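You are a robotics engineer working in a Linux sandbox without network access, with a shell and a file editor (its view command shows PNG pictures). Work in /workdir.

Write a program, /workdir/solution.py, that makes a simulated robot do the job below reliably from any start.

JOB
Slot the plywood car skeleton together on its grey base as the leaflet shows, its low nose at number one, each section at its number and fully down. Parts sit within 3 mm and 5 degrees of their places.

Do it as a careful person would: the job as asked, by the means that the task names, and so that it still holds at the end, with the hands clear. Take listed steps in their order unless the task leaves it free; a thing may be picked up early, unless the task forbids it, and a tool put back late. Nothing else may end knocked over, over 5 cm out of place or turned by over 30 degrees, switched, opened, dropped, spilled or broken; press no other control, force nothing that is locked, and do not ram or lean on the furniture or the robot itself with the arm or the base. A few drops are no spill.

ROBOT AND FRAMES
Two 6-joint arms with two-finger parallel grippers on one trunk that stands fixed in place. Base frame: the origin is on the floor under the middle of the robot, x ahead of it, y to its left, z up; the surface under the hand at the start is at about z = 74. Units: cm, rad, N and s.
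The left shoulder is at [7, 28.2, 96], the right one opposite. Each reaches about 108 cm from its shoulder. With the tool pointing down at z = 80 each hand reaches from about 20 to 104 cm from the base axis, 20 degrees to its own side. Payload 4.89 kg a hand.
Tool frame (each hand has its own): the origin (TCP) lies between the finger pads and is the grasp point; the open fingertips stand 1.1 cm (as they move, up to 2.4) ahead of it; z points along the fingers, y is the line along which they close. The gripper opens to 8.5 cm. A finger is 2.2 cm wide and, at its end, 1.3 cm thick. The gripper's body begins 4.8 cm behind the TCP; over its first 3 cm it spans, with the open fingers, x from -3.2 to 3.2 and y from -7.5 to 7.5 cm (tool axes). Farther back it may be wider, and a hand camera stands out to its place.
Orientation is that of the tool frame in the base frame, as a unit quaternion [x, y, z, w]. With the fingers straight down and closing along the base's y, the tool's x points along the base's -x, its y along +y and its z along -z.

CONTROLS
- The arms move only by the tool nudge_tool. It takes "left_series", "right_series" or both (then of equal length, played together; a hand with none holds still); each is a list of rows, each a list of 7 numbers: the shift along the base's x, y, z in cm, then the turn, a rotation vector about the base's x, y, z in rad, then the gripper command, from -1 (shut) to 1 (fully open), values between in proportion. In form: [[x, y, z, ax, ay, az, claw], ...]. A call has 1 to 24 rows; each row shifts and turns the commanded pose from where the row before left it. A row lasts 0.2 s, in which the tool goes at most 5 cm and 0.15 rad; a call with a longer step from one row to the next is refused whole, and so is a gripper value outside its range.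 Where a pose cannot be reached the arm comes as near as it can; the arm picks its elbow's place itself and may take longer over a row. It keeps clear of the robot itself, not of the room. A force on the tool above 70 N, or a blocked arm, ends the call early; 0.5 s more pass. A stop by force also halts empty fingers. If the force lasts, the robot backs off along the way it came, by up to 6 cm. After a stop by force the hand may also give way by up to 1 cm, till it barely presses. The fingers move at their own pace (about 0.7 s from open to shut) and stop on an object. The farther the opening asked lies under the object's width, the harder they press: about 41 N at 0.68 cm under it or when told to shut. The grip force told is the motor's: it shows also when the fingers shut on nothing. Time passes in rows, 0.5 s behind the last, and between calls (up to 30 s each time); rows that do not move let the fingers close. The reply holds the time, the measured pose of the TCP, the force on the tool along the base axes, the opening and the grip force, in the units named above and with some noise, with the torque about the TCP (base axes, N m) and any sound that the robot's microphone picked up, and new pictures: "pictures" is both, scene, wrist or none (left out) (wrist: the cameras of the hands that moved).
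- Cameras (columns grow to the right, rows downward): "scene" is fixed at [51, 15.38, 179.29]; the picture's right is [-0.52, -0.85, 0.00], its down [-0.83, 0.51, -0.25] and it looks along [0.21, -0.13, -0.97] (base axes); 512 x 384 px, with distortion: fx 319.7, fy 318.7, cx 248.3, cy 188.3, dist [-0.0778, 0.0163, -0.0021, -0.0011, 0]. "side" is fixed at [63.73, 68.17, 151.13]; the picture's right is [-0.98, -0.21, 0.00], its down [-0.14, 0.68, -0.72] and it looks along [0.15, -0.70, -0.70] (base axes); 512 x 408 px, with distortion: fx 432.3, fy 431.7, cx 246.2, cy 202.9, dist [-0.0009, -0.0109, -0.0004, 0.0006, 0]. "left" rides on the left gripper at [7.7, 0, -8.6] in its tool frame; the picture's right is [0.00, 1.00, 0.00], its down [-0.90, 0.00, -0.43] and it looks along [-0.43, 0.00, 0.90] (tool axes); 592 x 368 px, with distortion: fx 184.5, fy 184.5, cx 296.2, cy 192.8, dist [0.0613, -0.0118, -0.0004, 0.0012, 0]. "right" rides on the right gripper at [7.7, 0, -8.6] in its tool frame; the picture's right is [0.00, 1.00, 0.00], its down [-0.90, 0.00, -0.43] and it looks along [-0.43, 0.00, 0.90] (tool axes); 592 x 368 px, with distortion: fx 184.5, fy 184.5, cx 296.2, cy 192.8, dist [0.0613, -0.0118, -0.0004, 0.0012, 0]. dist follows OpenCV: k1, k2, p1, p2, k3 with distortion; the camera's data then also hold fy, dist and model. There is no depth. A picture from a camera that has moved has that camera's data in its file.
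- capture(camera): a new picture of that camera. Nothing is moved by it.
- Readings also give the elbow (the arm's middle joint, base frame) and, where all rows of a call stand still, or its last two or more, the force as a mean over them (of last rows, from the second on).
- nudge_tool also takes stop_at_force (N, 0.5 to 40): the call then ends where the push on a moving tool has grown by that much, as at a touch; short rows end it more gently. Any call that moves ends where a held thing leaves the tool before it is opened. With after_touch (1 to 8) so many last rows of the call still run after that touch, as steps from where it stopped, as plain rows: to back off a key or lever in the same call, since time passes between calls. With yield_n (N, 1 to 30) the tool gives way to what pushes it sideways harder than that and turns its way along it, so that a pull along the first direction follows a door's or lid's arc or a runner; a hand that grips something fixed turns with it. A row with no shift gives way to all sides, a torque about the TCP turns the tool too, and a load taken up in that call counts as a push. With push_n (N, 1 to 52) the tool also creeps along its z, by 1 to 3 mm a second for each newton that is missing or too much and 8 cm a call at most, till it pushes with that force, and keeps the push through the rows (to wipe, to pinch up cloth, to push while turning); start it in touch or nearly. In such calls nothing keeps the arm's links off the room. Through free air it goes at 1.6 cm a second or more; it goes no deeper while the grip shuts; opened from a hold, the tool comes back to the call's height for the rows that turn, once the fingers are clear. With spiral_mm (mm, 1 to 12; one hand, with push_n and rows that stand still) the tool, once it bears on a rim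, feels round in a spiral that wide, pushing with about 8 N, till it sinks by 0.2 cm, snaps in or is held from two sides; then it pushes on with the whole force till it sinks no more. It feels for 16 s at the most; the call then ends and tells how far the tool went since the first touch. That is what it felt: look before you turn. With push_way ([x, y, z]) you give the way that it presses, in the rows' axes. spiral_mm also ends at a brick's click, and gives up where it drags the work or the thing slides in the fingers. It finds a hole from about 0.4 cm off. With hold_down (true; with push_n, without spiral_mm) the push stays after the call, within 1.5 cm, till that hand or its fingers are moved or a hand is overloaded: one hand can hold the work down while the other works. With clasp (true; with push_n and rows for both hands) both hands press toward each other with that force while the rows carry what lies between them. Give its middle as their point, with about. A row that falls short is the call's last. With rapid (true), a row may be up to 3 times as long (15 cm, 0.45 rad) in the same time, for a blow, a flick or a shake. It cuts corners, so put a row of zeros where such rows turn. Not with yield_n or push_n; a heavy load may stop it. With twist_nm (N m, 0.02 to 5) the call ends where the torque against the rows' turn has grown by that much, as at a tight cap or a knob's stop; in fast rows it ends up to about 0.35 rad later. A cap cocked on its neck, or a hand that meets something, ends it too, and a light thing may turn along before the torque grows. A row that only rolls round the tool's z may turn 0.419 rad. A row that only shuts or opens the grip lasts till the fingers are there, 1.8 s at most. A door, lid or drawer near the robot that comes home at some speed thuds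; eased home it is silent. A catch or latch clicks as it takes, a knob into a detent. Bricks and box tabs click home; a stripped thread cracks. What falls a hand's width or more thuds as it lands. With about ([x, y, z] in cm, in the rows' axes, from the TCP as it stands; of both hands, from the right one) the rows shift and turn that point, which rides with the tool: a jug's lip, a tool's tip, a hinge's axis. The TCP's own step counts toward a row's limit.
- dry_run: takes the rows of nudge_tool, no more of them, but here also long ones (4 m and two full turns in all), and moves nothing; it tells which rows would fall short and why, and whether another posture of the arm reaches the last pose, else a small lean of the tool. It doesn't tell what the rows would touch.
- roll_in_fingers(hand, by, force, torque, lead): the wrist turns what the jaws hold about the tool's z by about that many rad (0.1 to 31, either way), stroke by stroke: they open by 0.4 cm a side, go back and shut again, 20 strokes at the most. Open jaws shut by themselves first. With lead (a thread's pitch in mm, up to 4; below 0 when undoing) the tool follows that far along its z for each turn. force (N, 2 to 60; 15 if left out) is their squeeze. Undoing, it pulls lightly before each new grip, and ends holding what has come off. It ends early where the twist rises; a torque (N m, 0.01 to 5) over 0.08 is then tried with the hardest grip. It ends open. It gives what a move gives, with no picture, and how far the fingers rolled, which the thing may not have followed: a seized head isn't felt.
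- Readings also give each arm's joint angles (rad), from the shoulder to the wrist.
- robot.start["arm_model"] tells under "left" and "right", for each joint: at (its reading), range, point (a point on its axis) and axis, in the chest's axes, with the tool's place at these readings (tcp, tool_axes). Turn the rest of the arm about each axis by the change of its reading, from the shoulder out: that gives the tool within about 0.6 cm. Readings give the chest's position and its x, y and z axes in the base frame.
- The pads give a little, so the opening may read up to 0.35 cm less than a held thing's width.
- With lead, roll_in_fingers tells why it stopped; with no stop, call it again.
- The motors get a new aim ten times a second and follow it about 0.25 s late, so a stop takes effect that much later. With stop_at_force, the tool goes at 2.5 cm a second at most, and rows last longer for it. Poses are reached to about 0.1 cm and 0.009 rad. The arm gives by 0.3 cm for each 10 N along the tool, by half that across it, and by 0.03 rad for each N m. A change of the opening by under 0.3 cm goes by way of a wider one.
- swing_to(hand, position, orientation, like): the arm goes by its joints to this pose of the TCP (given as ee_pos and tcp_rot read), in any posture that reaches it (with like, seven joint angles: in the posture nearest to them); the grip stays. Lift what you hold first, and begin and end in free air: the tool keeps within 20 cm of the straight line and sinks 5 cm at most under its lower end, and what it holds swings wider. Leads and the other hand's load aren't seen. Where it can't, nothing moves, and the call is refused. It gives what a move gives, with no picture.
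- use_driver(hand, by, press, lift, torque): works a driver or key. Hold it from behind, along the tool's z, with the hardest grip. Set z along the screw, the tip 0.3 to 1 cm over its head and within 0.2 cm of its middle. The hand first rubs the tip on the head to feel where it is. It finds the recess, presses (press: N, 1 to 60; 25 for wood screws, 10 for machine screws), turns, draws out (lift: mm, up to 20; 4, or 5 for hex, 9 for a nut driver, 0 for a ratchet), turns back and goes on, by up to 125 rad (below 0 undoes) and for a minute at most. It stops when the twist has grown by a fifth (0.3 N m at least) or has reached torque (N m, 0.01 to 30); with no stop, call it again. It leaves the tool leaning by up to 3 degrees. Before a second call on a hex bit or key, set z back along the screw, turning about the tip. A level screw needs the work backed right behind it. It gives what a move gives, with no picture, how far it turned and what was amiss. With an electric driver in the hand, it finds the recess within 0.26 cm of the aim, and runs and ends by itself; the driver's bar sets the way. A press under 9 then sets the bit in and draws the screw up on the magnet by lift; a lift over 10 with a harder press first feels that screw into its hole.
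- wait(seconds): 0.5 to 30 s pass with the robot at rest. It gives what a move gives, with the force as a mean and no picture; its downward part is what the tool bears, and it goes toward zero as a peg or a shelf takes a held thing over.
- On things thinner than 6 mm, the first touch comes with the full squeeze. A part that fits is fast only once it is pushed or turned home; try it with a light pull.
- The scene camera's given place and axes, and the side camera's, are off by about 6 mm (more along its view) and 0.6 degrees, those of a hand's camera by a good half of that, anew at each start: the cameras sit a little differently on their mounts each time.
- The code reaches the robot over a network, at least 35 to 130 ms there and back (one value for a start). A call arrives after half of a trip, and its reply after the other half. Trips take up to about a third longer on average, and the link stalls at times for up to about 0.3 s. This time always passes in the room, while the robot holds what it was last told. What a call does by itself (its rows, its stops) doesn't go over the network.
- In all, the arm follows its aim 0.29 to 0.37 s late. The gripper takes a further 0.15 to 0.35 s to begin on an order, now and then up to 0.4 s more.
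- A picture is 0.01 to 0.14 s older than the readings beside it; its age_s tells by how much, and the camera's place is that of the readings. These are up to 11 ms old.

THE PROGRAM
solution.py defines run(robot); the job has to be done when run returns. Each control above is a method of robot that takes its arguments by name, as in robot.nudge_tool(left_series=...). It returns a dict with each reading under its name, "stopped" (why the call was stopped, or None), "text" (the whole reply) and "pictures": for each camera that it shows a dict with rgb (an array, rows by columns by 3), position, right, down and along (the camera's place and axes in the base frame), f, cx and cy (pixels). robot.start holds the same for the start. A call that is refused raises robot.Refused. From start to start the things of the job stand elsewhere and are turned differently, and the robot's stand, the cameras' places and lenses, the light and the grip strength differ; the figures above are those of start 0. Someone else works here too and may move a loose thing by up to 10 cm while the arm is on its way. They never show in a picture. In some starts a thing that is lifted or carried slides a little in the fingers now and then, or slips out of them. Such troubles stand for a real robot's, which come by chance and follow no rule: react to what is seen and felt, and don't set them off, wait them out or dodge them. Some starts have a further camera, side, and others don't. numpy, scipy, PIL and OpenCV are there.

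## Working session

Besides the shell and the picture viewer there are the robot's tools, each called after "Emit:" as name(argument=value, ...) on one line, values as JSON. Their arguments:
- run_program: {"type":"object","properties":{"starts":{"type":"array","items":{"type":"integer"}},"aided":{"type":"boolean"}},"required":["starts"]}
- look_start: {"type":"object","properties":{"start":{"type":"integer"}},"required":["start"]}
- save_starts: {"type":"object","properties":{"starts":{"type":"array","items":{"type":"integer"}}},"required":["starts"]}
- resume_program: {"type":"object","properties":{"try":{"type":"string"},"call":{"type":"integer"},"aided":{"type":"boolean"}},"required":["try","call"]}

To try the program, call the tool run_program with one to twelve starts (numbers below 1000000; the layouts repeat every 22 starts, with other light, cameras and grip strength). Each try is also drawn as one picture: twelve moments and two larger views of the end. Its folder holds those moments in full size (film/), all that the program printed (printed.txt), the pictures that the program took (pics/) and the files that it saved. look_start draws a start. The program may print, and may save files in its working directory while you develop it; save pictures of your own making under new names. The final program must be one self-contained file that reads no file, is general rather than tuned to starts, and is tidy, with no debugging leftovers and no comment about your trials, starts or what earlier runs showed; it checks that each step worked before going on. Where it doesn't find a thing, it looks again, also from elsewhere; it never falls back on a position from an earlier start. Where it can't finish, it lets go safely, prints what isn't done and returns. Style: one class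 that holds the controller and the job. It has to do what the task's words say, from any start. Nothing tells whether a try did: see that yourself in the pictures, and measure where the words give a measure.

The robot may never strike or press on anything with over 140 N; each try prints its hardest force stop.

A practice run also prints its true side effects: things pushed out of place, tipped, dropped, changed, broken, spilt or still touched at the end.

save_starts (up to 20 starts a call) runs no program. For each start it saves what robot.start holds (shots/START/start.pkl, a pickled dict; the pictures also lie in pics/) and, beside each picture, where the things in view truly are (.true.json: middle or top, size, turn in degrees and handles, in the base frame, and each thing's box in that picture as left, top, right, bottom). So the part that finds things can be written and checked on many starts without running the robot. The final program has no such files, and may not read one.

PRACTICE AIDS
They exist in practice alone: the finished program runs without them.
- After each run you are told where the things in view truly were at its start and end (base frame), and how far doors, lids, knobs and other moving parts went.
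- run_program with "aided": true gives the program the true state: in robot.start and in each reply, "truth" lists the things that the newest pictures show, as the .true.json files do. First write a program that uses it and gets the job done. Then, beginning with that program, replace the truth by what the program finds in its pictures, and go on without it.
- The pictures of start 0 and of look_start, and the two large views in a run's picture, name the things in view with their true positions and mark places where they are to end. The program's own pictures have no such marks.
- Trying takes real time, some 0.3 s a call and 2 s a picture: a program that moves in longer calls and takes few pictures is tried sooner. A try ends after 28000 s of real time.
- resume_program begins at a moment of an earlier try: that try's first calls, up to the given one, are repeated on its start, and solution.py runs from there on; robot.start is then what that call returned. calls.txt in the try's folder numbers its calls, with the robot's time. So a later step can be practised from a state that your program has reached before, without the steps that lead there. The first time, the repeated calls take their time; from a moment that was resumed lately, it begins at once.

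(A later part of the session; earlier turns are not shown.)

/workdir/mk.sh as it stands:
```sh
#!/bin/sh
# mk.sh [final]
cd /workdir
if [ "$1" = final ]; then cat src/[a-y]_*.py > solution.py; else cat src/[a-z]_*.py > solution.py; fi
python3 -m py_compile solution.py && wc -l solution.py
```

Emit:
run_program(starts=[88,89,90,91,92,93,94,95,96,97,98,99])

```text
start 88: the program ran to its end; ended at 937 s after 371 calls; force stops 0; side effects: none; picture: runs/034_start88/film.png
truly, at the start (base frame, cm): wooden wheel disc middle [65.5, -23.4, 77.5], turned -131.0 degrees; wooden wheel disc middle [75.5, -35.8, 74.7], turned 178.0 degrees; wooden wheel disc middle [93.9, -26.0, 77.5], turned 57.0 degrees; wooden wheel disc middle [91.1, -35.2, 76.7], turned 86.0 degrees; plywood side profile middle [87.1, 0.5, 80.7], turned -90.0 degrees; plywood side profile middle [92.6, 0.5, 80.7], turned -90.0 degrees; plywood section middle [69.7, 29.5, 77.6], turned -90.0 degrees; plywood section middle [79.1, 29.5, 78.1], turned -90.0 degrees; plywood section middle [93.2, 29.5, 79.4], turned -90.0 degrees; plywood section middle [83.8, 29.5, 80.1], turned -90.0 degrees; plywood section middle [88.5, 29.5, 79.9], turned -90.0 degrees; plywood section middle [74.4, 29.5, 79.5], turned -90.0 degrees; plywood section middle [65.0, 29.5, 78.7], turned -90.0 degrees; grey skeleton base middle [72.0, 0.5, 76.7], turned -90.0 degrees; skeleton project board middle [79.1, 4.0, 75.7], turned -90.0 degrees
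truly, at the end (base frame, cm): wooden wheel disc middle [79.4, 10.9, 78.7], turned 90.0 degrees; wooden wheel disc middle [66.6, -10.0, 78.7], turned -90.0 degrees; wooden wheel disc middle [79.4, -10.1, 78.7], turned -90.0 degrees; wooden wheel disc middle [66.6, 10.9, 78.7], turned 90.0 degrees; plywood side profile middle [76.0, 0.4, 81.9], turned -90.0 degrees; plywood side profile middle [70.0, 0.4, 81.9], turned -90.0 degrees; plywood section middle [73.0, 13.0, 80.0], turned -180.0 degrees; plywood section middle [73.0, 8.8, 80.5], turned -180.0 degrees; plywood section middle [72.9, 4.6, 81.8], turned -180.0 degrees; plywood section middle [72.9, 0.4, 82.5], turned 180.0 degrees; plywood section middle [73.0, -3.8, 82.3], turned -180.0 degrees; plywood section middle [73.0, -8.0, 81.9], turned 180.0 degrees; plywood section middle [73.0, -12.2, 81.1], turned -180.0 degrees
calls | 371 | time | 937.2

start 89: the program ran to its end; ended at 1378 s after 532 calls; force stops 0; side effects: bk wheel0 on the floor; picture: runs/034_start89/film.png
truly, at the start (base frame, cm): wooden wheel disc middle [94.7, -41.2, 76.7], turned 28.0 degrees; wooden wheel disc middle [79.6, -40.7, 76.7], turned -114.0 degrees; wooden wheel disc middle [100.1, -33.3, 77.5], turned 74.0 degrees; wooden wheel disc middle [80.2, -27.0, 77.5], turned 161.0 degrees; plywood side profile middle [92.1, -4.5, 80.7], turned -90.0 degrees; plywood side profile middle [97.6, -4.5, 80.7], turned -90.0 degrees; plywood section middle [74.7, 24.5, 77.6], turned -90.0 degrees; plywood section middle [84.1, 24.5, 78.1], turned -90.0 degrees; plywood section middle [98.2, 24.5, 79.4], turned -90.0 degrees; plywood section middle [88.8, 24.5, 80.1], turned -90.0 degrees; plywood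 section middle [93.5, 24.5, 79.9], turned -90.0 degrees; plywood section middle [79.4, 24.5, 79.5], turned -90.0 degrees; plywood section middle [70.0, 24.5, 78.7], turned -90.0 degrees; skeleton project board middle [84.1, -1.0, 75.7], turned -90.0 degrees; grey skeleton base middle [77.0, -4.5, 76.7], turned -90.0 degrees
truly, at the end (base frame, cm): wooden wheel disc middle [52.9, -21.1, 0.7], turned 97.0 degrees; wooden wheel disc middle [84.4, -15.1, 78.7], turned -89.0 degrees; wooden wheel disc middle [71.6, 5.9, 78.7], turned 90.0 degrees; wooden wheel disc middle [84.4, 6.0, 78.7], turned -90.0 degrees; plywood side profile middle [80.9, -4.6, 81.9], turned -90.0 degrees; plywood side profile middle [75.0, -4.5, 81.9], turned -90.0 degrees; plywood section middle [74.7, 24.5, 77.6], turned -90.0 degrees; plywood section middle [84.1, 24.5, 78.1], turned -90.0 degrees; plywood section middle [98.2, 24.5, 79.4], turned -90.0 degrees; plywood section middle [88.8, 24.5, 80.1], turned -90.0 degrees; plywood section middle [93.5, 24.5, 79.9], turned -90.0 degrees; plywood section middle [79.4, 24.5, 79.5], turned -90.0 degrees; plywood section middle [70.0, 24.5, 78.7], turned -90.0 degrees
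Not done: the near rear wheel is not in place. Last try: no wheel was found within reach.
Not done: section 1 is not in place.
Not done: section 2 is not in place.
Not done: section 3 is not in place.
Not done: section 4 is not in place.
Not done: section 5 is not in place.
Not done: section 6 is not in place.
Not done: section 7 is not in place.
calls | 532 | time | 1378.3 | place_wheel ('it slipped out of the fingers') | place_wheel ('no wheel was found within reach') | place_wheel ('no wheel was found within reach') | place_wheel ('no wheel was found within reach') | place_wheel ('no wheel was found within reach') | place_wheel ('no wheel was found within reach') | place_wheel ('no wheel was found within reach') | place_wheel ('no wheel was found within reach') | place_wheel ('no wheel was found within reach') | place_wheel ('no wheel was found within reach')

start 90: the program ran to its end; ended at 940 s after 400 calls; force stops 0; side effects: none; picture: runs/034_start90/film.png
truly, at the start (base frame, cm): wooden wheel disc middle [68.1, -35.6, 76.7], turned -170.0 degrees; wooden wheel disc middle [94.1, -24.2, 77.5], turned -50.0 degrees; wooden wheel disc middle [86.4, -35.2, 76.7], turned 90.0 degrees; wooden wheel disc middle [61.9, -35.9, 76.7], turned 65.0 degrees; plywood side profile middle [87.1, 0.5, 80.7], turned -90.0 degrees; plywood side profile middle [92.6, 0.5, 80.7], turned -90.0 degrees; plywood section middle [69.7, 29.5, 77.6], turned -90.0 degrees; plywood section middle [79.1, 29.5, 78.1], turned -90.0 degrees; plywood section middle [93.2, 29.5, 79.4], turned -90.0 degrees; plywood section middle [83.8, 29.5, 80.1], turned -90.0 degrees; plywood section middle [88.5, 29.5, 79.9], turned -90.0 degrees; plywood section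 middle [74.4, 29.5, 79.5], turned -90.0 degrees; plywood section middle [65.0, 29.5, 78.7], turned -90.0 degrees
truly, at the end (base frame, cm): wooden wheel disc middle [66.6, -10.1, 78.7], turned 90.0 degrees; wooden wheel disc middle [79.4, -10.0, 78.7], turned 90.0 degrees; wooden wheel disc middle [79.4, 11.0, 78.7], turned 90.0 degrees; wooden wheel disc middle [66.6, 10.9, 78.7], turned 90.0 degrees; plywood side profile middle [76.0, 0.5, 81.9], turned -90.0 degrees; plywood side profile middle [70.0, 0.5, 81.9], turned -90.0 degrees; plywood section middle [72.9, 13.1, 80.0], turned 180.0 degrees; plywood section middle [72.9, 8.9, 80.5], turned 180.0 degrees; plywood section middle [72.9, 4.7, 81.8], turned 180.0 degrees; plywood section middle [73.0, 0.5, 82.5], turned 180.0 degrees; plywood section middle [73.0, -3.7, 82.3], turned -180.0 degrees; plywood section middle [73.0, -7.9, 81.9], turned -180.0 degrees; plywood section middle [73.0, -12.1, 81.1], turned 180.0 degrees
calls | 400 | time | 940.1

start 91: the program ran to its end; ended at 1127 s after 456 calls; force stops 0; side effects: none; picture: runs/034_start91/film.png
truly, at the start (base frame, cm): wooden wheel disc middle [64.4, -44.8, 76.7], turned 24.0 degrees; wooden wheel disc middle [94.3, -33.0, 77.5], turned -99.0 degrees; wooden wheel disc middle [100.5, -11.3, 76.7], turned -120.0 degrees; wooden wheel disc middle [78.1, -32.2, 77.5], turned -151.0 degrees; plywood side profile middle [87.1, -9.5, 80.7], turned -90.0 degrees; plywood side profile middle [92.6, -9.5, 80.7], turned -90.0 degrees; plywood section middle [69.7, 19.5, 77.6], turned -90.0 degrees; plywood section middle [79.1, 19.5, 78.1], turned -90.0 degrees; plywood section middle [93.2, 19.5, 79.4],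 turned -90.0 degrees; plywood section middle [83.8, 19.5, 80.1], turned -90.0 degrees; plywood section middle [88.5, 19.5, 79.9], turned -90.0 degrees; plywood section middle [74.4, 19.5, 79.5], turned -90.0 degrees; plywood section middle [65.0, 19.5, 78.7], turned -90.0 degrees; grey skeleton base middle [72.0, -9.5, 76.7], turned -90.0 degrees
truly, at the end (base frame, cm): wooden wheel disc middle [79.4, -19.9, 78.7], turned -90.0 degrees; wooden wheel disc middle [79.4, 0.9, 78.7], turned 90.0 degrees; wooden wheel disc middle [66.6, -20.1, 78.7], turned -90.0 degrees; wooden wheel disc middle [66.6, 0.9, 78.7], turned -90.0 degrees; plywood side profile middle [76.0, -9.5, 81.9], turned -90.0 degrees; plywood side profile middle [70.0, -9.5, 81.9], turned -90.0 degrees; plywood section middle [73.0, 3.0, 80.0], turned 180.0 degrees; plywood section middle [73.0, -1.2, 80.5], turned 180.0 degrees; plywood section middle [73.0, -5.3, 81.8], turned 180.0 degrees; plywood section middle [73.0, -9.5, 82.5], turned 180.0 degrees; plywood section middle [73.0, -13.7, 82.3], turned 180.0 degrees; plywood section middle [73.0, -17.9, 81.9], turned 180.0 degrees; plywood section middle [73.1, -22.1, 81.1], turned 180.0 degrees
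calls | 456 | time | 1127.2 | place_wheel ('it slipped out of the fingers') | place_wheel ('it was not where it had been')

start 92: the program ran to its end; ended at 1092 s after 417 calls; force stops 0; side effects: none; picture: runs/034_start92/film.png
truly, at the start (base frame, cm): wooden wheel disc middle [88.7, -17.2, 77.5], turned -45.0 degrees; wooden wheel disc middle [95.5, -18.6, 77.5], turned -139.0 degrees; wooden wheel disc middle [73.7, -24.8, 76.7], turned -156.0 degrees; wooden wheel disc middle [72.9, -12.4, 77.5], turned 13.0 degrees; plywood side profile middle [87.1, 10.5, 80.7], turned -90.0 degrees; plywood side profile middle [92.6, 10.5, 80.7], turned -90.0 degrees; plywood section middle [69.7, 39.5, 77.6], turned -90.0 degrees; plywood section middle [79.1, 39.5, 78.1], turned -90.0 degrees; plywood section middle [93.2, 39.5, 79.4], turned -90.0 degrees; plywood section middle [83.8, 39.5, 80.1], turned -90.0 degrees; plywood section middle [88.5, 39.5, 79.9], turned -90.0 degrees; plywood section middle [74.4, 39.5, 79.5], turned -90.0 degrees; plywood section middle [65.0, 39.5, 78.7], turned -90.0 degrees; grey skeleton base middle [72.0, 10.5, 76.7], turned -90.0 degrees; skeleton project board middle [79.1, 14.0, 75.7], turned -90.0 degrees
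truly, at the end (base frame, cm): wooden wheel disc middle [66.9, -4.1, 78.7], turned -47.0 degrees; wooden wheel disc middle [66.7, 21.0, 78.7], turned -90.0 degrees; wooden wheel disc middle [79.4, 0.0, 78.7], turned -90.0 degrees; wooden wheel disc middle [79.4, 20.9, 78.7], turned -90.0 degrees; plywood side profile middle [76.0, 10.4, 81.9], turned -90.0 degrees; plywood side profile middle [70.0, 10.4, 81.9], turned -90.0 degrees; plywood section middle [69.7, 39.5, 77.6], turned -90.0 degrees; plywood section middle [79.1, 39.5, 78.1], turned -90.0 degrees; plywood section middle [93.2, 39.5, 79.4], turned -90.0 degrees; plywood section middle [83.8, 39.5, 80.1], turned -90.0 degrees; plywood section middle [88.5, 39.5, 79.9], turned -90.0 degrees; plywood section middle [74.4, 39.5, 79.5], turned -90.0 degrees; plywood section middle [65.0, 39.5, 78.7], turned -90.0 degrees
Not done: the near rear wheel is not in place. Last try: no wheel was found within reach.
Not done: section 1 is not in place.
Not done: section 2 is not in place.
Not done: section 3 is not in place.
Not done: section 4 is not in place.
Not done: section 5 is not in place.
Not done: section 6 is not in place.
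Not done: section 7 is not in place.
calls | 417 | time | 1091.7 | place_wheel ('it did not go down') | place_wheel ('it was not where it had been') | place_wheel ('it slipped out of the fingers') | place_wheel ('no wheel was found within reach') | place_wheel ('no wheel was found within reach') | place_wheel ('no wheel was found within reach') | place_wheel ('no wheel was found within reach') | place_wheel ('no wheel was found within reach') | place_wheel ('no wheel was found within reach') | place_wheel ('no wheel was found within reach')

start 93: the program ran to its end; ended at 1177 s after 471 calls; force stops 0; side effects: none; picture: runs/034_start93/film.png
truly, at the start (base frame, cm): wooden wheel disc middle [64.1, -35.1, 76.7], turned 119.0 degrees; wooden wheel disc middle [94.7, -27.3, 77.5], turned 9.0 degrees; wooden wheel disc middle [83.8, -35.9, 76.7], turned -117.0 degrees; wooden wheel disc middle [88.0, -29.0, 77.5], turned 50.0 degrees; plywood side profile middle [87.1, 0.5, 80.7], turned -90.0 degrees; plywood side profile middle [92.6, 0.5, 80.7], turned -90.0 degrees; plywood section middle [69.7, 29.5, 77.6], turned -90.0 degrees; plywood section middle [79.1, 29.5, 78.1], turned -90.0 degrees; plywood section middle [93.2, 29.5, 79.4], turned -90.0 degrees; plywood section middle [83.8, 29.5, 80.1], turned -90.0 degrees; plywood section middle [88.5, 29.5, 79.9], turned -90.0 degrees; plywood section middle [74.4, 29.5, 79.5], turned -90.0 degrees; plywood section middle [65.0, 29.5, 78.7], turned -90.0 degrees; grey skeleton base middle [72.0, 0.5, 76.7], turned -90.0 degrees; skeleton project board middle [79.1, 4.0, 75.7], turned -90.0 degrees
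truly, at the end (base frame, cm): wooden wheel disc middle [79.4, 10.9, 78.7], turned 90.0 degrees; wooden wheel disc middle [66.6, -10.0, 78.7], turned -90.0 degrees; wooden wheel disc middle [66.5, 10.9, 78.7], turned -90.0 degrees; wooden wheel disc middle [79.4, -10.0, 78.7], turned -90.0 degrees; plywood side profile middle [76.0, 0.5, 81.9], turned -90.0 degrees; plywood side profile middle [70.0, 0.5, 81.9], turned -90.0 degrees; plywood section middle [73.0, 13.0, 80.0], turned 180.0 degrees; plywood section middle [72.9, 8.9, 80.5], turned 180.0 degrees; plywood section middle [72.9, 4.7, 81.8], turned 180.0 degrees; plywood section middle [72.9, 0.5, 82.5], turned -180.0 degrees; plywood section middle [72.9, -3.8, 82.3], turned -180.0 degrees; plywood section middle [73.0, -7.9, 81.9], turned -180.0 degrees; plywood section middle [73.0, -12.1, 81.1], turned -180.0 degrees
calls | 471 | time | 1177.1 | place_plate ('it slipped out of the fingers') | place_wheel ('it slipped out of the fingers')

start 94: the program ran to its end; ended at 1465 s after 535 calls; force stops 0; side effects: bk wheel2 on the floor; picture: runs/034_start94/film.png
truly, at the start (base frame, cm): wooden wheel disc middle [64.4, -18.0, 77.5], turned 16.0 degrees; wooden wheel disc middle [75.1, -30.1, 74.7], turned -18.0 degrees; wooden wheel disc middle [94.4, -21.9, 77.5], turned -71.0 degrees; wooden wheel disc middle [88.0, -19.2, 77.5], turned 78.0 degrees; plywood side profile middle [87.1, 5.5, 80.7], turned -90.0 degrees; plywood side profile middle [92.6, 5.5, 80.7], turned -90.0 degrees; plywood section middle [69.7, 34.5, 77.6], turned -90.0 degrees; plywood section middle [79.1, 34.5, 78.1], turned -90.0 degrees; plywood section middle [93.2, 34.5, 79.4],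 turned -90.0 degrees; plywood section middle [83.8, 34.5, 80.1], turned -90.0 degrees; plywood section middle [88.5, 34.5, 79.9], turned -90.0 degrees; plywood section middle [74.4, 34.5, 79.5], turned -90.0 degrees; plywood section middle [65.0, 34.5, 78.7], turned -90.0 degrees; grey skeleton base middle [72.0, 5.5, 76.7], turned -90.0 degrees; skeleton project board middle [79.1, 9.0, 75.7], turned -90.0 degrees
truly, at the end (base frame, cm): wooden wheel disc middle [79.4, 15.9, 78.7], turned -90.0 degrees; wooden wheel disc middle [66.5, 15.9, 78.7], turned -90.0 degrees; wooden wheel disc middle [43.4, -15.3, 0.7], turned -67.0 degrees; wooden wheel disc middle [79.4, -5.0, 78.7], turned -90.0 degrees; plywood side profile middle [76.0, 5.4, 81.9], turned -90.0 degrees; plywood side profile middle [69.9, 5.4, 81.9], turned -90.0 degrees; plywood section middle [69.7, 34.5, 77.6], turned -90.0 degrees; plywood section middle [79.1, 34.5, 78.1], turned -90.0 degrees; plywood section middle [93.2, 34.5, 79.4], turned -90.0 degrees; plywood section middle [83.8, 34.5, 80.1], turned -90.0 degrees; plywood section middle [88.5, 34.5, 79.9], turned -90.0 degrees; plywood section middle [74.4, 34.5, 79.5], turned -90.0 degrees; plywood section middle [65.0, 34.5, 78.7], turned -90.0 degrees
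Not done: the near rear wheel is not in place. Last try: no wheel was found within reach.
Not done: section 1 is not in place.
Not done: section 2 is not in place.
Not done: section 3 is not in place.
Not done: section 4 is not in place.
Not done: section 5 is not in place.
Not done: section 6 is not in place.
Not done: section 7 is not in place.
calls | 535 | time | 1464.6 | place_wheel ('it slipped out of the fingers') | place_wheel ('no wheel was found within reach') | place_wheel ('no wheel was found within reach') | place_wheel ('no wheel was found within reach') | place_wheel ('no wheel was found within reach') | place_wheel ('no wheel was found within reach') | place_wheel ('no wheel was found within reach') | place_wheel ('no wheel was found within reach') | place_wheel ('no wheel was found within reach') | place_wheel ('no wheel was found within reach')

start 95: the program ran to its end; ended at 1215 s after 494 calls; force stops 0; side effects: none; picture: runs/034_start95/film.png
truly, at the start (base frame, cm): wooden wheel disc middle [79.1, -40.3, 76.7], turned -60.0 degrees; wooden wheel disc middle [102.2, -29.5, 76.7], turned 91.0 degrees; wooden wheel disc middle [67.9, -39.4, 76.7], turned -118.0 degrees; wooden wheel disc middle [70.4, -30.7, 77.5], turned 149.0 degrees; plywood side profile middle [87.1, -4.5, 80.7], turned -90.0 degrees; plywood side profile middle [92.6, -4.5, 80.7], turned -90.0 degrees; plywood section middle [69.7, 24.5, 77.6], turned -90.0 degrees; plywood section middle [79.1, 24.5, 78.1], turned -90.0 degrees; plywood section middle [93.2, 24.5, 79.4], turned -90.0 degrees; plywood section middle [83.8, 24.5, 80.1], turned -90.0 degrees; plywood section middle [88.5, 24.5, 79.9], turned -90.0 degrees; plywood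 section middle [74.4, 24.5, 79.5], turned -90.0 degrees; plywood section middle [65.0, 24.5, 78.7], turned -90.0 degrees; grey skeleton base middle [72.0, -4.5, 76.7], turned -90.0 degrees; skeleton project board middle [79.1, -1.0, 75.7], turned -90.0 degrees
truly, at the end (base frame, cm): wooden wheel disc middle [79.3, 5.9, 78.7], turned 90.0 degrees; wooden wheel disc middle [66.5, -15.1, 78.7], turned 90.0 degrees; wooden wheel disc middle [79.4, -15.1, 78.7], turned -90.0 degrees; wooden wheel disc middle [66.6, 6.0, 78.7], turned -90.0 degrees; plywood side profile middle [76.0, -4.6, 81.9], turned -90.0 degrees; plywood side profile middle [70.0, -4.6, 81.9], turned -90.0 degrees; plywood section middle [72.9, 8.0, 80.0], turned -180.0 degrees; plywood section middle [72.9, 3.9, 80.5], turned -180.0 degrees; plywood section middle [72.9, -0.4, 81.8], turned -180.0 degrees; plywood section middle [72.9, -4.6, 82.5], turned 180.0 degrees; plywood section middle [72.9, -8.8, 82.3], turned -180.0 degrees; plywood section middle [72.9, -12.9, 81.9], turned -180.0 degrees; plywood section middle [73.0, -17.2, 81.1], turned -180.0 degrees
calls | 494 | time | 1214.6 | place_plate ('it slipped out of the fingers') | place_wheel ('it did not go down') | place_plate ('it does not sit in its place') | place_plate ('it did not go down')

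start 96: the program ran to its end; ended at 969 s after 388 calls; force stops 0; side effects: none; picture: runs/034_start96/film.png
truly, at the start (base frame, cm): wooden wheel disc middle [60.0, -32.6, 76.7], turned -78.0 degrees; wooden wheel disc middle [79.3, -33.7, 77.5], turned -4.0 degrees; wooden wheel disc middle [102.3, -24.8, 74.7], turned -106.0 degrees; wooden wheel disc middle [90.1, 1.2, 77.5], turned -92.0 degrees; plywood side profile middle [87.1, -4.5, 80.7], turned -90.0 degrees; plywood side profile middle [92.6, -4.5, 80.7], turned -90.0 degrees; plywood section middle [69.7, 24.5, 77.6], turned -90.0 degrees; plywood section middle [79.1, 24.5, 78.1], turned -90.0 degrees; plywood section middle [93.2, 24.5, 79.4], turned -90.0 degrees; plywood section middle [83.8, 24.5, 80.1], turned -90.0 degrees; plywood section middle [88.5, 24.5, 79.9], turned -90.0 degrees; plywood section middle [74.4, 24.5, 79.5], turned -90.0 degrees; plywood section middle [65.0, 24.5, 78.7], turned -90.0 degrees; grey skeleton base middle [72.0, -4.5, 76.7], turned -90.0 degrees; skeleton project board middle [79.1, -1.0, 75.7], turned -90.0 degrees
truly, at the end (base frame, cm): wooden wheel disc middle [79.4, 6.0, 78.7], turned 90.0 degrees; wooden wheel disc middle [79.3, -15.0, 78.7], turned 90.0 degrees; wooden wheel disc middle [66.6, 5.9, 78.7], turned 90.0 degrees; wooden wheel disc middle [66.6, -15.0, 78.7], turned 90.0 degrees; plywood side profile middle [76.0, -4.5, 81.9], turned -90.0 degrees; plywood side profile middle [70.0, -4.5, 81.9], turned -90.0 degrees; plywood section middle [73.0, 8.1, 80.0], turned -180.0 degrees; plywood section middle [73.0, 3.9, 80.5], turned -180.0 degrees; plywood section middle [73.0, -0.3, 81.8], turned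 -180.0 degrees; plywood section middle [73.0, -4.5, 82.5], turned -180.0 degrees; plywood section middle [73.0, -8.7, 82.3], turned -180.0 degrees; plywood section middle [73.0, -12.9, 81.9], turned -180.0 degrees; plywood section middle [73.0, -17.1, 81.1], turned 180.0 degrees
calls | 388 | time | 968.8

start 97: the program ran to its end; ended at 949 s after 384 calls; force stops 0; side effects: none; picture: runs/034_start97/film.png
truly, at the start (base frame, cm): wooden wheel disc middle [62.6, -23.4, 77.5], turned -26.0 degrees; wooden wheel disc middle [78.2, -23.0, 77.5], turned 178.0 degrees; wooden wheel disc middle [80.9, -36.4, 76.7], turned -43.0 degrees; wooden wheel disc middle [97.5, -17.4, 76.7], turned -78.0 degrees; plywood side profile middle [87.1, 0.5, 80.7], turned -90.0 degrees; plywood side profile middle [92.6, 0.5, 80.7], turned -90.0 degrees; plywood section middle [69.7, 29.5, 77.6], turned -90.0 degrees; plywood section middle [79.1, 29.5, 78.1], turned -90.0 degrees; plywood section middle [93.2, 29.5, 79.4], turned -90.0 degrees; plywood section middle [83.8, 29.5, 80.1], turned -90.0 degrees; plywood section middle [88.5, 29.5, 79.9], turned -90.0 degrees; plywood section middle [74.4, 29.5, 79.5], turned -90.0 degrees; plywood section middle [65.0, 29.5, 78.7], turned -90.0 degrees; grey skeleton base middle [72.0, 0.5, 76.7], turned -90.0 degrees; skeleton project board middle [79.1, 4.0, 75.7], turned -90.0 degrees
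truly, at the end (base frame, cm): wooden wheel disc middle [66.6, 11.0, 78.7], turned -90.0 degrees; wooden wheel disc middle [79.4, -10.0, 78.7], turned -90.0 degrees; wooden wheel disc middle [79.4, 11.0, 78.7], turned -90.0 degrees; wooden wheel disc middle [66.6, -10.1, 78.7], turned -90.0 degrees; plywood side profile middle [76.0, 0.4, 81.9], turned -90.0 degrees; plywood side profile middle [70.0, 0.4, 81.9], turned -90.0 degrees; plywood section middle [73.0, 13.0, 80.0], turned -180.0 degrees; plywood section middle [73.0, 8.8, 80.5], turned -180.0 degrees; plywood section middle [73.0, 4.6, 81.8], turned -180.0 degrees; plywood section middle [73.0, 0.4, 82.5], turned -180.0 degrees; plywood section middle [73.0, -3.7, 82.3], turned -180.0 degrees; plywood section middle [73.0, -7.9, 81.9], turned -180.0 degrees; plywood section middle [73.0, -12.1, 81.1], turned 180.0 degrees
calls | 384 | time | 948.7

start 98: the program ran to its end; ended at 937 s after 383 calls; force stops 0; side effects: none; picture: runs/034_start98/film.png
truly, at the start (base frame, cm): wooden wheel disc middle [83.9, -15.9, 77.5], turned -107.0 degrees; wooden wheel disc middle [71.7, -22.7, 77.5], turned -56.0 degrees; wooden wheel disc middle [101.8, -19.3, 76.7], turned -115.0 degrees; wooden wheel disc middle [91.8, -20.5, 77.5], turned 104.0 degrees; plywood side profile middle [87.1, 0.5, 80.7], turned -90.0 degrees; plywood side profile middle [92.6, 0.5, 80.7], turned -90.0 degrees; plywood section middle [69.7, 29.5, 77.6], turned -90.0 degrees; plywood section middle [79.1, 29.5, 78.1], turned -90.0 degrees; plywood section middle [93.2, 29.5, 79.4], turned -90.0 degrees; plywood section middle [83.8, 29.5, 80.1], turned -90.0 degrees; plywood section middle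 [88.5, 29.5, 79.9], turned -90.0 degrees; plywood section middle [74.4, 29.5, 79.5], turned -90.0 degrees; plywood section middle [65.0, 29.5, 78.7], turned -90.0 degrees; grey skeleton base middle [72.0, 0.5, 76.7], turned -90.0 degrees
truly, at the end (base frame, cm): wooden wheel disc middle [79.4, -10.0, 78.7], turned -90.0 degrees; wooden wheel disc middle [66.6, -10.0, 78.7], turned -90.0 degrees; wooden wheel disc middle [66.5, 11.0, 78.7], turned -90.0 degrees; wooden wheel disc middle [79.4, 11.1, 78.7], turned -90.0 degrees; plywood side profile middle [76.0, 0.6, 81.9], turned -90.0 degrees; plywood side profile middle [70.0, 0.6, 81.9], turned -90.0 degrees; plywood section middle [72.9, 13.2, 80.0], turned 180.0 degrees; plywood section middle [72.9, 9.0, 80.5], turned 180.0 degrees; plywood section middle [72.9, 4.8, 81.8], turned 180.0 degrees; plywood section middle [72.9, 0.5, 82.5], turned 180.0 degrees; plywood section middle [72.9, -3.6, 82.3], turned 180.0 degrees; plywood section middle [73.0, -7.8, 81.9], turned -180.0 degrees; plywood section middle [72.9, -12.0, 81.1], turned 180.0 degrees
calls | 383 | time | 937.2

start 99: the program ran to its end; ended at 951 s after 385 calls; force stops 0; side effects: none; picture: runs/034_start99/film.png
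truly, at the start (base frame, cm): wooden wheel disc middle [94.1, -33.6, 77.5], turned 3.0 degrees; wooden wheel disc middle [66.7, -31.0, 77.5], turned 12.0 degrees; wooden wheel disc middle [79.2, -35.5, 77.5], turned -109.0 degrees; wooden wheel disc middle [96.1, -17.7, 77.5], turned 76.0 degrees; plywood side profile middle [87.1, -9.5, 80.7], turned -90.0 degrees; plywood side profile middle [92.6, -9.5, 80.7], turned -90.0 degrees; plywood section middle [69.7, 19.5, 77.6], turned -90.0 degrees; plywood section middle [79.1, 19.5, 78.1], turned -90.0 degrees; plywood section middle [93.2, 19.5, 79.4], turned -90.0 degrees; plywood section middle [83.8, 19.5, 80.1], turned -90.0 degrees; plywood section middle [88.5, 19.5, 79.9], turned -90.0 degrees; plywood section middle [74.4, 19.5, 79.5], turned -90.0 degrees; plywood section middle [65.0, 19.5, 78.7], turned -90.0 degrees; grey skeleton base middle [72.0, -9.5, 76.7], turned -90.0 degrees; skeleton project board middle [79.1, -6.0, 75.7], turned -90.0 degrees
truly, at the end (base frame, cm): wooden wheel disc middle [66.6, 1.0, 78.7], turned -89.0 degrees; wooden wheel disc middle [79.4, 1.0, 78.7], turned 90.0 degrees; wooden wheel disc middle [79.4, -20.1, 78.7], turned -90.0 degrees; wooden wheel disc middle [66.6, -20.1, 78.7], turned -90.0 degrees; plywood side profile middle [76.0, -9.5, 81.9], turned -90.0 degrees; plywood side profile middle [70.0, -9.5, 81.9], turned -90.0 degrees; plywood section middle [73.0, 3.1, 80.0], turned 180.0 degrees; plywood section middle [73.0, -1.1, 80.5], turned 180.0 degrees; plywood section middle [73.0, -5.3, 81.8], turned 180.0 degrees; plywood section middle [73.0, -9.5, 82.5], turned -180.0 degrees; plywood section middle [73.0, -13.7, 82.3], turned 180.0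 degrees; plywood section middle [73.0, -17.9, 81.9], turned -180.0 degrees; plywood section middle [73.0, -22.1, 81.1], turned -180.0 degrees
calls | 385 | time | 951.4
```

```bash
cd /workdir; ./mk.sh final; for s in 89 94 92 91 93; do echo "-- $s"; awk '/== place_wheel/{buf=""} {buf=buf"\n"$0} /!! place_wheel.*slipped/{print buf; exit}' runs/034_start$s/log.txt | grep -v "capture\|fit_wheel" | (read; read a; echo $a; cat > /tmp/x; grep plan_wheel /tmp/x; tail -8 /tmp/x) | cut -c1-250; done
```

```text
1855 solution.py
-- 89
== place_wheel the near front wheel
   plan_wheel (0s) cost=0.4 width=5.4 gape=7.2 hand=right index=8 grip [-0.  -0.   0.4] [ 0.  0. -1.]
#164 t362 R n6 d[-0.04 -0.   -2.72] r0.000 g7.2 {'stop_at_force': 5} -> [ 17.78 -36.63   1.31] F[0.3, 0.4, 0.1] T[0.01, 0.01, 0.01] o7.3 0.1N
#165 t364 R n1 d[0. 0. 0.] r0.000 g4.6  -> [ 17.77 -36.65   1.2 ] F[0.08, 0.22, -0.16] T[-0.01, -0.02, 0.01] o5.35 17.6N
#166 t366 R n6 d[0.  0.  2.8] r0.000 g4.6 {'stop_at_force': 15} -> [ 17.77 -36.64   4.03] F[-0.7, -0.8, -0.4] T[0.0, 0.02, -0.01] o5.35 17.9N
#167 t375 R n23 d[-18.35   0.04   0.  ] r0.636 g4.6 {'stop_at_force': 5} -> [ -0.56 -36.73   4.07] F[-0.5, 0.2, 0.2] T[-0.01, 0.02, -0.05] o5.35 17.7N
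#168 t387 R n23 d[-4.79 30.55  5.94] r0.432 g4.6 {'stop_at_force': 5} -> [ -5.39 -15.06   9.82] F[0.2, -0.5, -0.7] T[0.01, 0.04, -0.01] o4.67 0.1N heard: thud stopped in row 18 (right hand): the held thing left the tool; the commanded pose is now the
#169 t389 R n1 d[0 0 0] r0.000 g4.2 {'seconds': 1.5} -> [ -5.39 -15.08   9.83] F[-0.04, -0.01, 0.02] T[-0.02, 0.02, 0.01] o4.67 0.0N
#170 t390 R n1 d[0. 0. 0.] r0.000 g6.2  -> [ -5.39 -15.08   9.83] F[0.27, -0.01, 0.16] T[-0.01, 0.01, 0.0] o6.23 0.1N
!! place_wheel RuntimeError('it slipped out of the fingers')
-- 94
== place_wheel the near front wheel
   plan_wheel (1s) cost=1.5 width=5.4 gape=7.2 hand=right index=25 grip [-0.    0.19  1.08] [ 0.   -0.17 -0.98]
#168 t382 R n6 d[ 0.02 -0.04 -2.72] r0.000 g7.2 {'stop_at_force': 5} -> [ 22.27 -27.42   2.59] F[0.5, 0.5, 0.4] T[0.01, 0.02, -0.02] o7.25 0.0N
#169 t384 R n1 d[0. 0. 0.] r0.000 g4.6  -> [ 22.27 -27.42   2.6 ] F[0.1, 0.04, 0.28] T[-0.01, 0.0, 0.0] o5.37 23.6N
#170 t386 R n6 d[0.  0.  2.8] r0.000 g4.6 {'stop_at_force': 15} -> [ 22.18 -27.33   5.37] F[-0.6, -0.3, -0.4] T[-0.02, 0.0, -0.03] o5.37 23.6N
#171 t398 R n23 d[-24.79   0.04   0.03] r0.296 g4.6 {'stop_at_force': 5} -> [ -2.53 -27.36   5.38] F[-0.4, 0.1, -0.8] T[-0.01, 0.01, -0.03] o5.37 23.3N
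#172 t403 R n23 d[-3.04 37.85  1.22] r0.030 g4.6 {'stop_at_force': 5} -> [ -5.52 -19.05   6.  ] F[1.9, 0.0, -0.5] T[0.01, -0.03, -0.03] o4.56 0.1N heard: thud stopped in row 7 (right hand): the held thing left the tool; the commanded pose is now the 
#173 t405 R n1 d[0 0 0] r0.000 g4.2 {'seconds': 1.5} -> [ -5.53 -19.06   6.04] F[0.05, 0.0, -0.11] T[0.0, -0.03, 0.0] o4.56 0.1N
#174 t407 R n1 d[0. 0. 0.] r0.000 g6.2  -> [ -5.53 -19.06   6.04] F[-0.37, -0.15, -0.19] T[0.01, -0.01, 0.02] o6.16 0.1N
!! place_wheel RuntimeError('it slipped out of the fingers')
-- 92
== place_wheel the near rear wheel
   plan_wheel (1s) cost=1.8 width=5.4 gape=7.2 hand=right index=15 grip [0.   1.74 0.44] [ 0.   -0.77 -0.64]
#238 t541 R n6 d[ 0.04 -0.   -2.71] r0.000 g7.2 {'stop_at_force': 5} -> [-11.36 -10.74   1.55] F[0.1, 0.0, -0.4] T[0.01, -0.02, -0.01] o7.25 0.0N
#239 t543 R n1 d[0. 0. 0.] r0.000 g4.6  -> [-11.36 -10.74   1.57] F[0.21, 0.05, 0.1] T[0.0, 0.0, 0.03] o5.35 18.3N
#240 t545 R n6 d[0.  0.  2.8] r0.000 g4.6 {'stop_at_force': 15} -> [-11.52 -10.56   4.4 ] F[0.3, 0.5, 0.3] T[-0.04, -0.02, -0.01] o5.35 18.1N
#241 t553 R n15 d[ -0.01 -12.44   0.  ] r0.000 g4.6 {'stop_at_force': 5} -> [-11.47 -22.94   4.37] F[0.5, -0.4, -0.2] T[0.03, -0.03, 0.02] o5.35 18.7N
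#242 t560 R n20 d[ 4.42 12.44  1.76] r1.124 g4.6 {'stop_at_force': 5} -> [ -7.27 -13.1    6.25] F[-1.1, 0.0, 0.3] T[0.0, -0.01, -0.01] o4.63 0.0N stopped in row 19 (right hand): the held thing left the tool; the commanded pose is now the measured one
#243 t563 R n1 d[0 0 0] r0.000 g4.2 {'seconds': 1.5} -> [ -7.26 -13.11   6.26] F[0.03, -0.02, -0.01] T[-0.01, 0.04, 0.02] o4.69 0.2N
#244 t564 R n1 d[0. 0. 0.] r0.000 g6.2  -> [ -7.29 -13.11   6.21] F[-0.12, -0.03, -0.16] T[0.07, -0.01, -0.02] o6.24 0.1N
!! place_wheel RuntimeError('it slipped out of the fingers')
-- 91
== place_wheel the far rear wheel
   plan_wheel (1s) cost=1.9 width=5.4 gape=7.2 hand=right index=31 grip [-0.   -0.38  1.03] [ 0.    0.34 -0.94]
#147 t320 R n6 d[ 0.03 -0.04 -2.79] r0.000 g7.2 {'stop_at_force': 5} -> [  6.35 -23.08   2.5 ] F[0.6, 0.6, 0.4] T[0.02, 0.01, 0.02] o7.24 0.0N
#148 t322 R n1 d[0. 0. 0.] r0.000 g4.6  -> [  6.35 -23.09   2.45] F[-0.14, 0.16, -0.11] T[-0.02, -0.02, 0.0] o5.4 20.7N
#149 t324 R n6 d[0.  0.  2.8] r0.000 g4.6 {'stop_at_force': 15} -> [  6.35 -23.1    5.25] F[-0.2, 0.1, -0.5] T[0.02, -0.02, 0.02] o5.4 21.9N
#150 t326 R n3 d[-0.  -0.3  0. ] r0.000 g4.6 {'stop_at_force': 5} -> [  6.47 -23.36   5.27] F[-0.5, -0.1, -0.6] T[0.02, -0.02, -0.03] o5.4 21.4N
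#151 t330 R n23 d[ 1.4  12.86  1.14] r1.056 g4.6 {'stop_at_force': 5} -> [  7.76 -22.47   5.27] F[0.5, -0.4, -0.3] T[0.0, 0.01, 0.02] o4.56 0.0N stopped in row 17 (right hand): the held thing left the tool; the commanded pose is now the measured one
#152 t332 R n1 d[0 0 0] r0.000 g4.2 {'seconds': 1.5} -> [  7.76 -22.49   5.3 ] F[-0.02, -0.14, -0.15] T[0.0, -0.02, -0.01] o4.56 0.1N
#153 t333 R n1 d[0. 0. 0.] r0.000 g6.2  -> [  7.76 -22.49   5.3 ] F[-0.29, 0.07, 0.12] T[0.04, 0.01, -0.03] o6.24 0.0N
!! place_wheel RuntimeError('it slipped out of the fingers')
-- 93
== place_wheel the far front wheel
   plan_wheel (4s) cost=0.4 width=5.4 gape=7.2 hand=right index=8 grip [-0.  -0.   0.4] [ 0.  0. -1.]
#157 t367 R n6 d[-0.03  0.04 -2.76] r0.000 g7.2 {'stop_at_force': 5} -> [ -8.01 -35.57   1.25] F[0.5, -0.2, -0.2] T[0.0, 0.01, 0.0] o7.21 0.1N
#158 t369 R n1 d[0. 0. 0.] r0.000 g4.6  -> [ -7.99 -35.58   1.27] F[0.06, -0.08, 0.23] T[-0.01, 0.02, 0.03] o5.36 19.4N
#159 t371 R n6 d[0.  0.  2.8] r0.000 g4.6 {'stop_at_force': 15} -> [ -8.   -35.57   4.12] F[0.5, -0.2, -0.7] T[0.04, 0.0, 0.04] o5.36 19.4N
#160 t378 R n23 d[11.97 -0.01  0.  ] r2.060 g4.6 {'stop_at_force': 5} -> [  4.03 -35.5    4.06] F[-0.3, -0.9, 0.4] T[0.0, 0.02, -0.01] o5.36 19.4N
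#161 t388 R n23 d[ 3.39 31.29  2.97] r0.596 g4.6 {'stop_at_force': 5} -> [  7.29 -15.45   6.18] F[0.1, 0.5, 0.6] T[-0.03, 0.0, 0.02] o4.6 0.0N stopped in row 17 (right hand): the held thing left the tool; the commanded pose is now the measured one
#162 t390 R n1 d[0 0 0] r0.000 g4.2 {'seconds': 1.5} -> [  7.28 -15.42   6.22] F[-0.03, -0.05, 0.07] T[0.02, -0.01, -0.02] o4.6 0.0N
#163 t392 R n1 d[0. 0. 0.] r0.000 g6.2  -> [  7.28 -15.42   6.22] F[0.02, -0.23, 0.11] T[-0.04, 0.0, -0.01] o6.19 0.1N
!! place_wheel RuntimeError('it slipped out of the fingers')
```

```bash
cd /workdir; grep -n "SQUEEZE" w/src_v5a/*.py w/src_v5b/*.py | head; cat w/slips.py; for s in 88 89 90 91 92 93 94 95 96 97 98 99; do echo -n "$s: "; grep "stop_at_force': 15" runs/034_start$s/log.txt | awk '{print $(NF-1), $NF}' | tr '\n' ' ' | sed 's/o//g' | cut -c1-170; echo; done
```

```text
import glob,re,sys
for f in sorted(glob.glob('/workdir/runs/0[12][0-9]_*/log.txt')+glob.glob('/workdir/runs/03*/log.txt')):
    L=open(f).read().split('\n'); cur=''; drop=-99; t0=None; grip=None
    for i,l in enumerate(L):
        if l.startswith('== place'): cur=l[9:]
        if 'DROP' in l: drop=i
        m=re.match(r'#\d+ t(\d+) .* g([\d.]+) .*-> \[(.*?)\].* o([\d.]+) ([\d.]+)N',l)
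        if m:
            if float(m[5])>20 and float(m[4])>0.2 and grip is None: grip=int(m[1])
            if float(m[5])<5 and float(m[2])>0.9: grip=None
            last=m
        if l.startswith('!! place') and 'slipped' in l and i-drop>9:
            print(f.split('/')[-2],cur[:32],'after',int(last[1])-(grip or 0),'s at',last[3]); grip=None
88: 0.43 33.3N 0.36 33.4N 5.36 28.6N 5.37 28.8N 5.38 29.0N 5.33 32.8N 0.41 32.7N 0.42 33.1N 0.4 33.4N 0.37 32.5N 0.41 32.6N 0.38 33.0N 0.41 33.6N 

89: 0.42 26.3N 0.4 27.0N 5.38 18.2N 5.44 18.4N 5.35 17.9N 5.36 18.2N 

90: 0.39 37.0N 0.4 37.5N 5.37 24.1N 5.36 24.1N 5.36 24.5N 5.36 24.2N 0.39 37.4N 0.38 37.1N 0.4 37.1N 0.39 36.9N 0.39 36.6N 0.4 36.8N 0.41 37.4N 

91: 0.4 27.5N 0.39 27.4N 5.34 18.2N 5.4 21.9N 5.4 22.0N 5.33 23.4N 5.36 22.1N 0.41 27.3N 0.41 26.9N 0.41 26.5N 0.4 27.7N 0.42 27.1N 0.41 26.6N 0.39 27.4N 

92: 0.4 17.5N 0.38 17.9N 5.36 16.3N 5.39 16.3N 5.31 15.9N 5.37 15.9N 5.35 18.1N 

93: 0.41 28.9N 0.42 29.2N 0.4 29.5N 5.36 19.4N 5.39 21.3N 5.35 19.4N 5.38 19.6N 5.37 19.8N 0.42 29.0N 0.39 29.2N 0.4 28.9N 0.38 29.2N 0.37 29.0N 0.4 29.4N 0.4 29.3N 

94: 0.39 20.0N 0.38 20.4N 5.37 23.2N 5.41 22.9N 5.37 23.6N 5.38 23.0N 

95: 0.0 24.7N 0.39 41.4N 0.41 41.3N 5.36 26.6N 5.4 26.5N 5.37 26.8N 5.37 26.5N 0.4 40.3N 0.4 41.1N 0.41 40.5N 0.4 41.4N 0.42 40.7N 0.39 40.9N 0.4 40.9N 

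96: 0.42 22.8N 0.4 22.3N 5.37 15.5N 5.38 15.6N 5.38 15.4N 5.39 17.5N 0.42 22.1N 0.4 22.4N 0.38 22.1N 0.39 22.0N 0.39 22.0N 0.41 22.3N 0.4 22.5N 

97: 0.39 31.2N 0.4 31.6N 5.34 24.5N 5.36 27.1N 5.35 26.9N 5.39 26.9N 0.39 30.9N 0.36 31.1N 0.39 31.4N 0.4 31.0N 0.43 30.8N 0.39 31.3N 0.41 31.3N 

98: 0.38 25.2N 0.41 26.1N 5.36 22.7N 5.35 22.1N 5.41 23.2N 5.42 22.4N 0.39 24.9N 0.4 25.6N 0.4 25.5N 0.4 25.3N 0.41 25.2N 0.4 24.9N 0.4 25.3N 

99: 0.43 28.4N 0.4 28.8N 5.31 19.7N 5.4 24.9N 5.37 21.8N 5.36 25.0N 0.43 28.1N 0.4 28.0N 0.4 27.9N 0.42 28.5N 0.4 27.9N 0.39 28.1N 0.42 28.4N 
```

```bash
cd /workdir; grep -n "set_fingers\|def shut_on" -A1 w/src_v5a/h_job.py | head -40; for d in runs/028_*; do echo -n "$d: "; grep "stop_at_force': 15" $d/log.txt | awk '{print $3, $NF}' | tr '\n' ' ' | cut -c1-130; echo; done; python3 w/slips.py | tail -40
```

```text
52:    def shut_on_nothing(self, hand):
53-        return self.opening(hand) < self.gapes[hand] + 0.15
--
87:    def set_fingers(self, hand, gape):
88-        if gape != self.gapes[hand]:
--
187:    def shut_on(self, hand, thing, target, hold):
188-        """Shuts the fingers at a target; if they close on about the hold's width, the thing becomes the hand's load."""
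189:        self.set_fingers(hand, max(0.9 * hold.width - 0.5, 0.0))
190-        if not self.shut_on_nothing(hand) and self.opening(hand) < hold.gape - 0.35:
--
221:        self.set_fingers(hand, min(gape, FULL_OPENING))
222-        self.slide(hand, way, 1.5)
runs/028_start61: R 24.3N R 24.6N R 23.1N R 25.3N R 24.2N R 25.5N L 23.8N L 23.7N L 24.3N L 24.2N L 24.6N L 24.2N L 24.8N 

runs/028_start62: L 35.1N L 36.0N L 32.4N R 38.0N R 30.6N L 31.8N L 35.2N L 34.9N L 34.8N L 35.0N L 35.0N L 34.5N L 34.8N 

runs/028_start63: L 31.0N L 31.7N R 27.5N R 28.3N R 30.7N R 27.8N L 31.0N L 30.8N L 31.0N L 31.3N L 31.3N L 30.3N L 31.9N 

runs/028_start66: L 33.0N L 33.6N R 36.8N R 30.8N R 32.4N R 31.7N L 33.5N L 32.9N L 32.8N L 32.6N L 32.6N L 32.9N L 33.2N 

runs/028_start69: R 33.3N R 33.2N R 32.6N R 30.3N R 31.9N R 30.3N L 33.0N L 33.1N L 32.8N L 33.2N L 33.2N L 33.0N L 34.6N L 33.4N 

runs/028_start71: L 25.7N L 25.9N R 22.8N R 26.3N R 25.0N R 23.5N L 25.2N L 25.9N L 24.4N L 25.4N L 25.2N L 25.5N L 25.2N 

runs/028_start73: R 32.2N R 32.3N R 29.8N R 29.0N R 31.2N R 28.2N L 32.5N L 32.0N L 31.9N L 32.1N L 32.0N L 32.2N L 32.3N 

runs/028_start74: R 19.7N R 19.7N L 19.5N R 20.8N R 20.6N R 21.7N R 20.0N L 19.5N L 19.4N L 18.8N L 19.2N L 19.3N L 19.6N L 19.4N 

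runs/028_start75: L 23.2N L 24.0N R 21.6N R 24.7N R 23.7N R 24.7N L 22.8N L 23.2N L 23.0N L 23.3N L 22.8N L 23.5N L 22.9N L 23.8N 

runs/028_start77: R 38.5N R 38.3N R 35.8N R 34.2N R 36.3N R 35.4N R 35.8N L 37.5N L 37.9N L 37.9N L 37.2N L 38.0N L 37.8N L 38.4N 

runs/028_start79: L 22.7N L 22.1N R 20.4N R 21.2N R 22.5N R 23.3N L 22.2N L 22.0N L 22.1N L 22.3N L 22.0N L 21.9N L 22.4N 

runs/028_start80: R 27.2N R 27.1N R 27.2N R 25.7N R 26.7N R 27.7N L 27.0N L 27.1N L 27.4N L 27.5N L 27.7N L 27.5N L 27.5N 

026_start14 wheel the near front wheel after 8 s at  11.96 -28.61   5.34
026_start3 wheel the far front wheel after 7 s at  7.75 10.52  7.67
026_start9 wheel the far rear wheel after 16 s at  5.81 -1.65 12.71
027_start10 wheel the near rear wheel after 1023 s at  -6.14 -10.48   6.4 
027_start13 plate the near side profile after 2 s at 20.65  3.97 12.22
027_start13 plate the near side profile after 512 s at -0.02 10.78 21.91
027_start13 wheel the far front wheel after 1263 s at   0.2  -23.05   5.09
027_start19 plate the near side profile after 459 s at -3.16  9.35 24.49
027_start9 plate the near side profile after 513 s at -1.76  9.24 23.47
028_start69 plate section 6 after 12 s at  0.67 22.72 13.86
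028_start75 plate section 3 after 7 s at 20.45 28.86 15.39
029_start0 wheel the far rear wheel after 547 s at   7.8  -23.94   5.33
029_start14 wheel the far rear wheel after 586 s at   7.52 -22.79   6.1 
029_start17 wheel the far front wheel after 290 s at  7.39 10.55  6.18
029_start19 wheel the near rear wheel after 810 s at  -7.06 -16.09   6.27
029_start7 wheel the near rear wheel after 969 s at  -5.66 -10.49   6.22
030_start0 wheel the far rear wheel after 331 s at   8.61 -26.4    5.27
030_start3 plate the far side profile after 97 s at 15.14 -2.08 13.49
030_start7 plate section 6 after 1610 s at  1.78 28.92 11.97
030_start9 plate section 6 after 2292 s at -6.96 18.45 11.32
031_start0 plate the far side profile after 106 s at 15.09  2.48 12.87
031_start16 plate section 2 after 830 s at  8.26 20.47  4.69
031_start18 plate section 1 after 721 s at -2.24 29.11  7.41
031_start19 plate section 5 after 1985 s at  1.17 16.05 21.79
032_start14 wheel the near front wheel after 415 s at  -5.48 -20.91   6.47
032_start14 plate section 5 after 1542 s at -0.8  22.53 14.78
032_start14 plate section 6 after 1909 s at  3.93 16.11 23.81
032_start15 plate section 5 after 1731 s at 14.34 22.67  4.61
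032_start3 plate section 5 after 2086 s at 16.35 28.93 12.73
032_start5 wheel the near rear wheel after 484 s at  -5.75 -15.17   6.41
032_start7 plate section 1 after 1075 s at  0.29 19.26 18.97
032_start9 plate section 3 after 1010 s at  3.06 20.79 11.23
033_start0 plate the far side profile after 218 s at 15.07  2.93 12.79
034_start89 wheel the near front wheel after 390 s at  -5.39 -15.08   9.83
034_start91 wheel the far rear wheel after 333 s at   7.76 -22.49   5.3 
034_start92 wheel the near rear wheel after 564 s at  -7.29 -13.11   6.21
034_start93 plate the near side profile after 154 s at 18.27  3.81 13.82
034_start93 wheel the far front wheel after 392 s at   7.28 -15.42   6.22
034_start94 wheel the near front wheel after 407 s at  -5.53 -19.06   6.04
034_start95 plate the far side profile after 105 s at 15.07 -2.53 13.43
```

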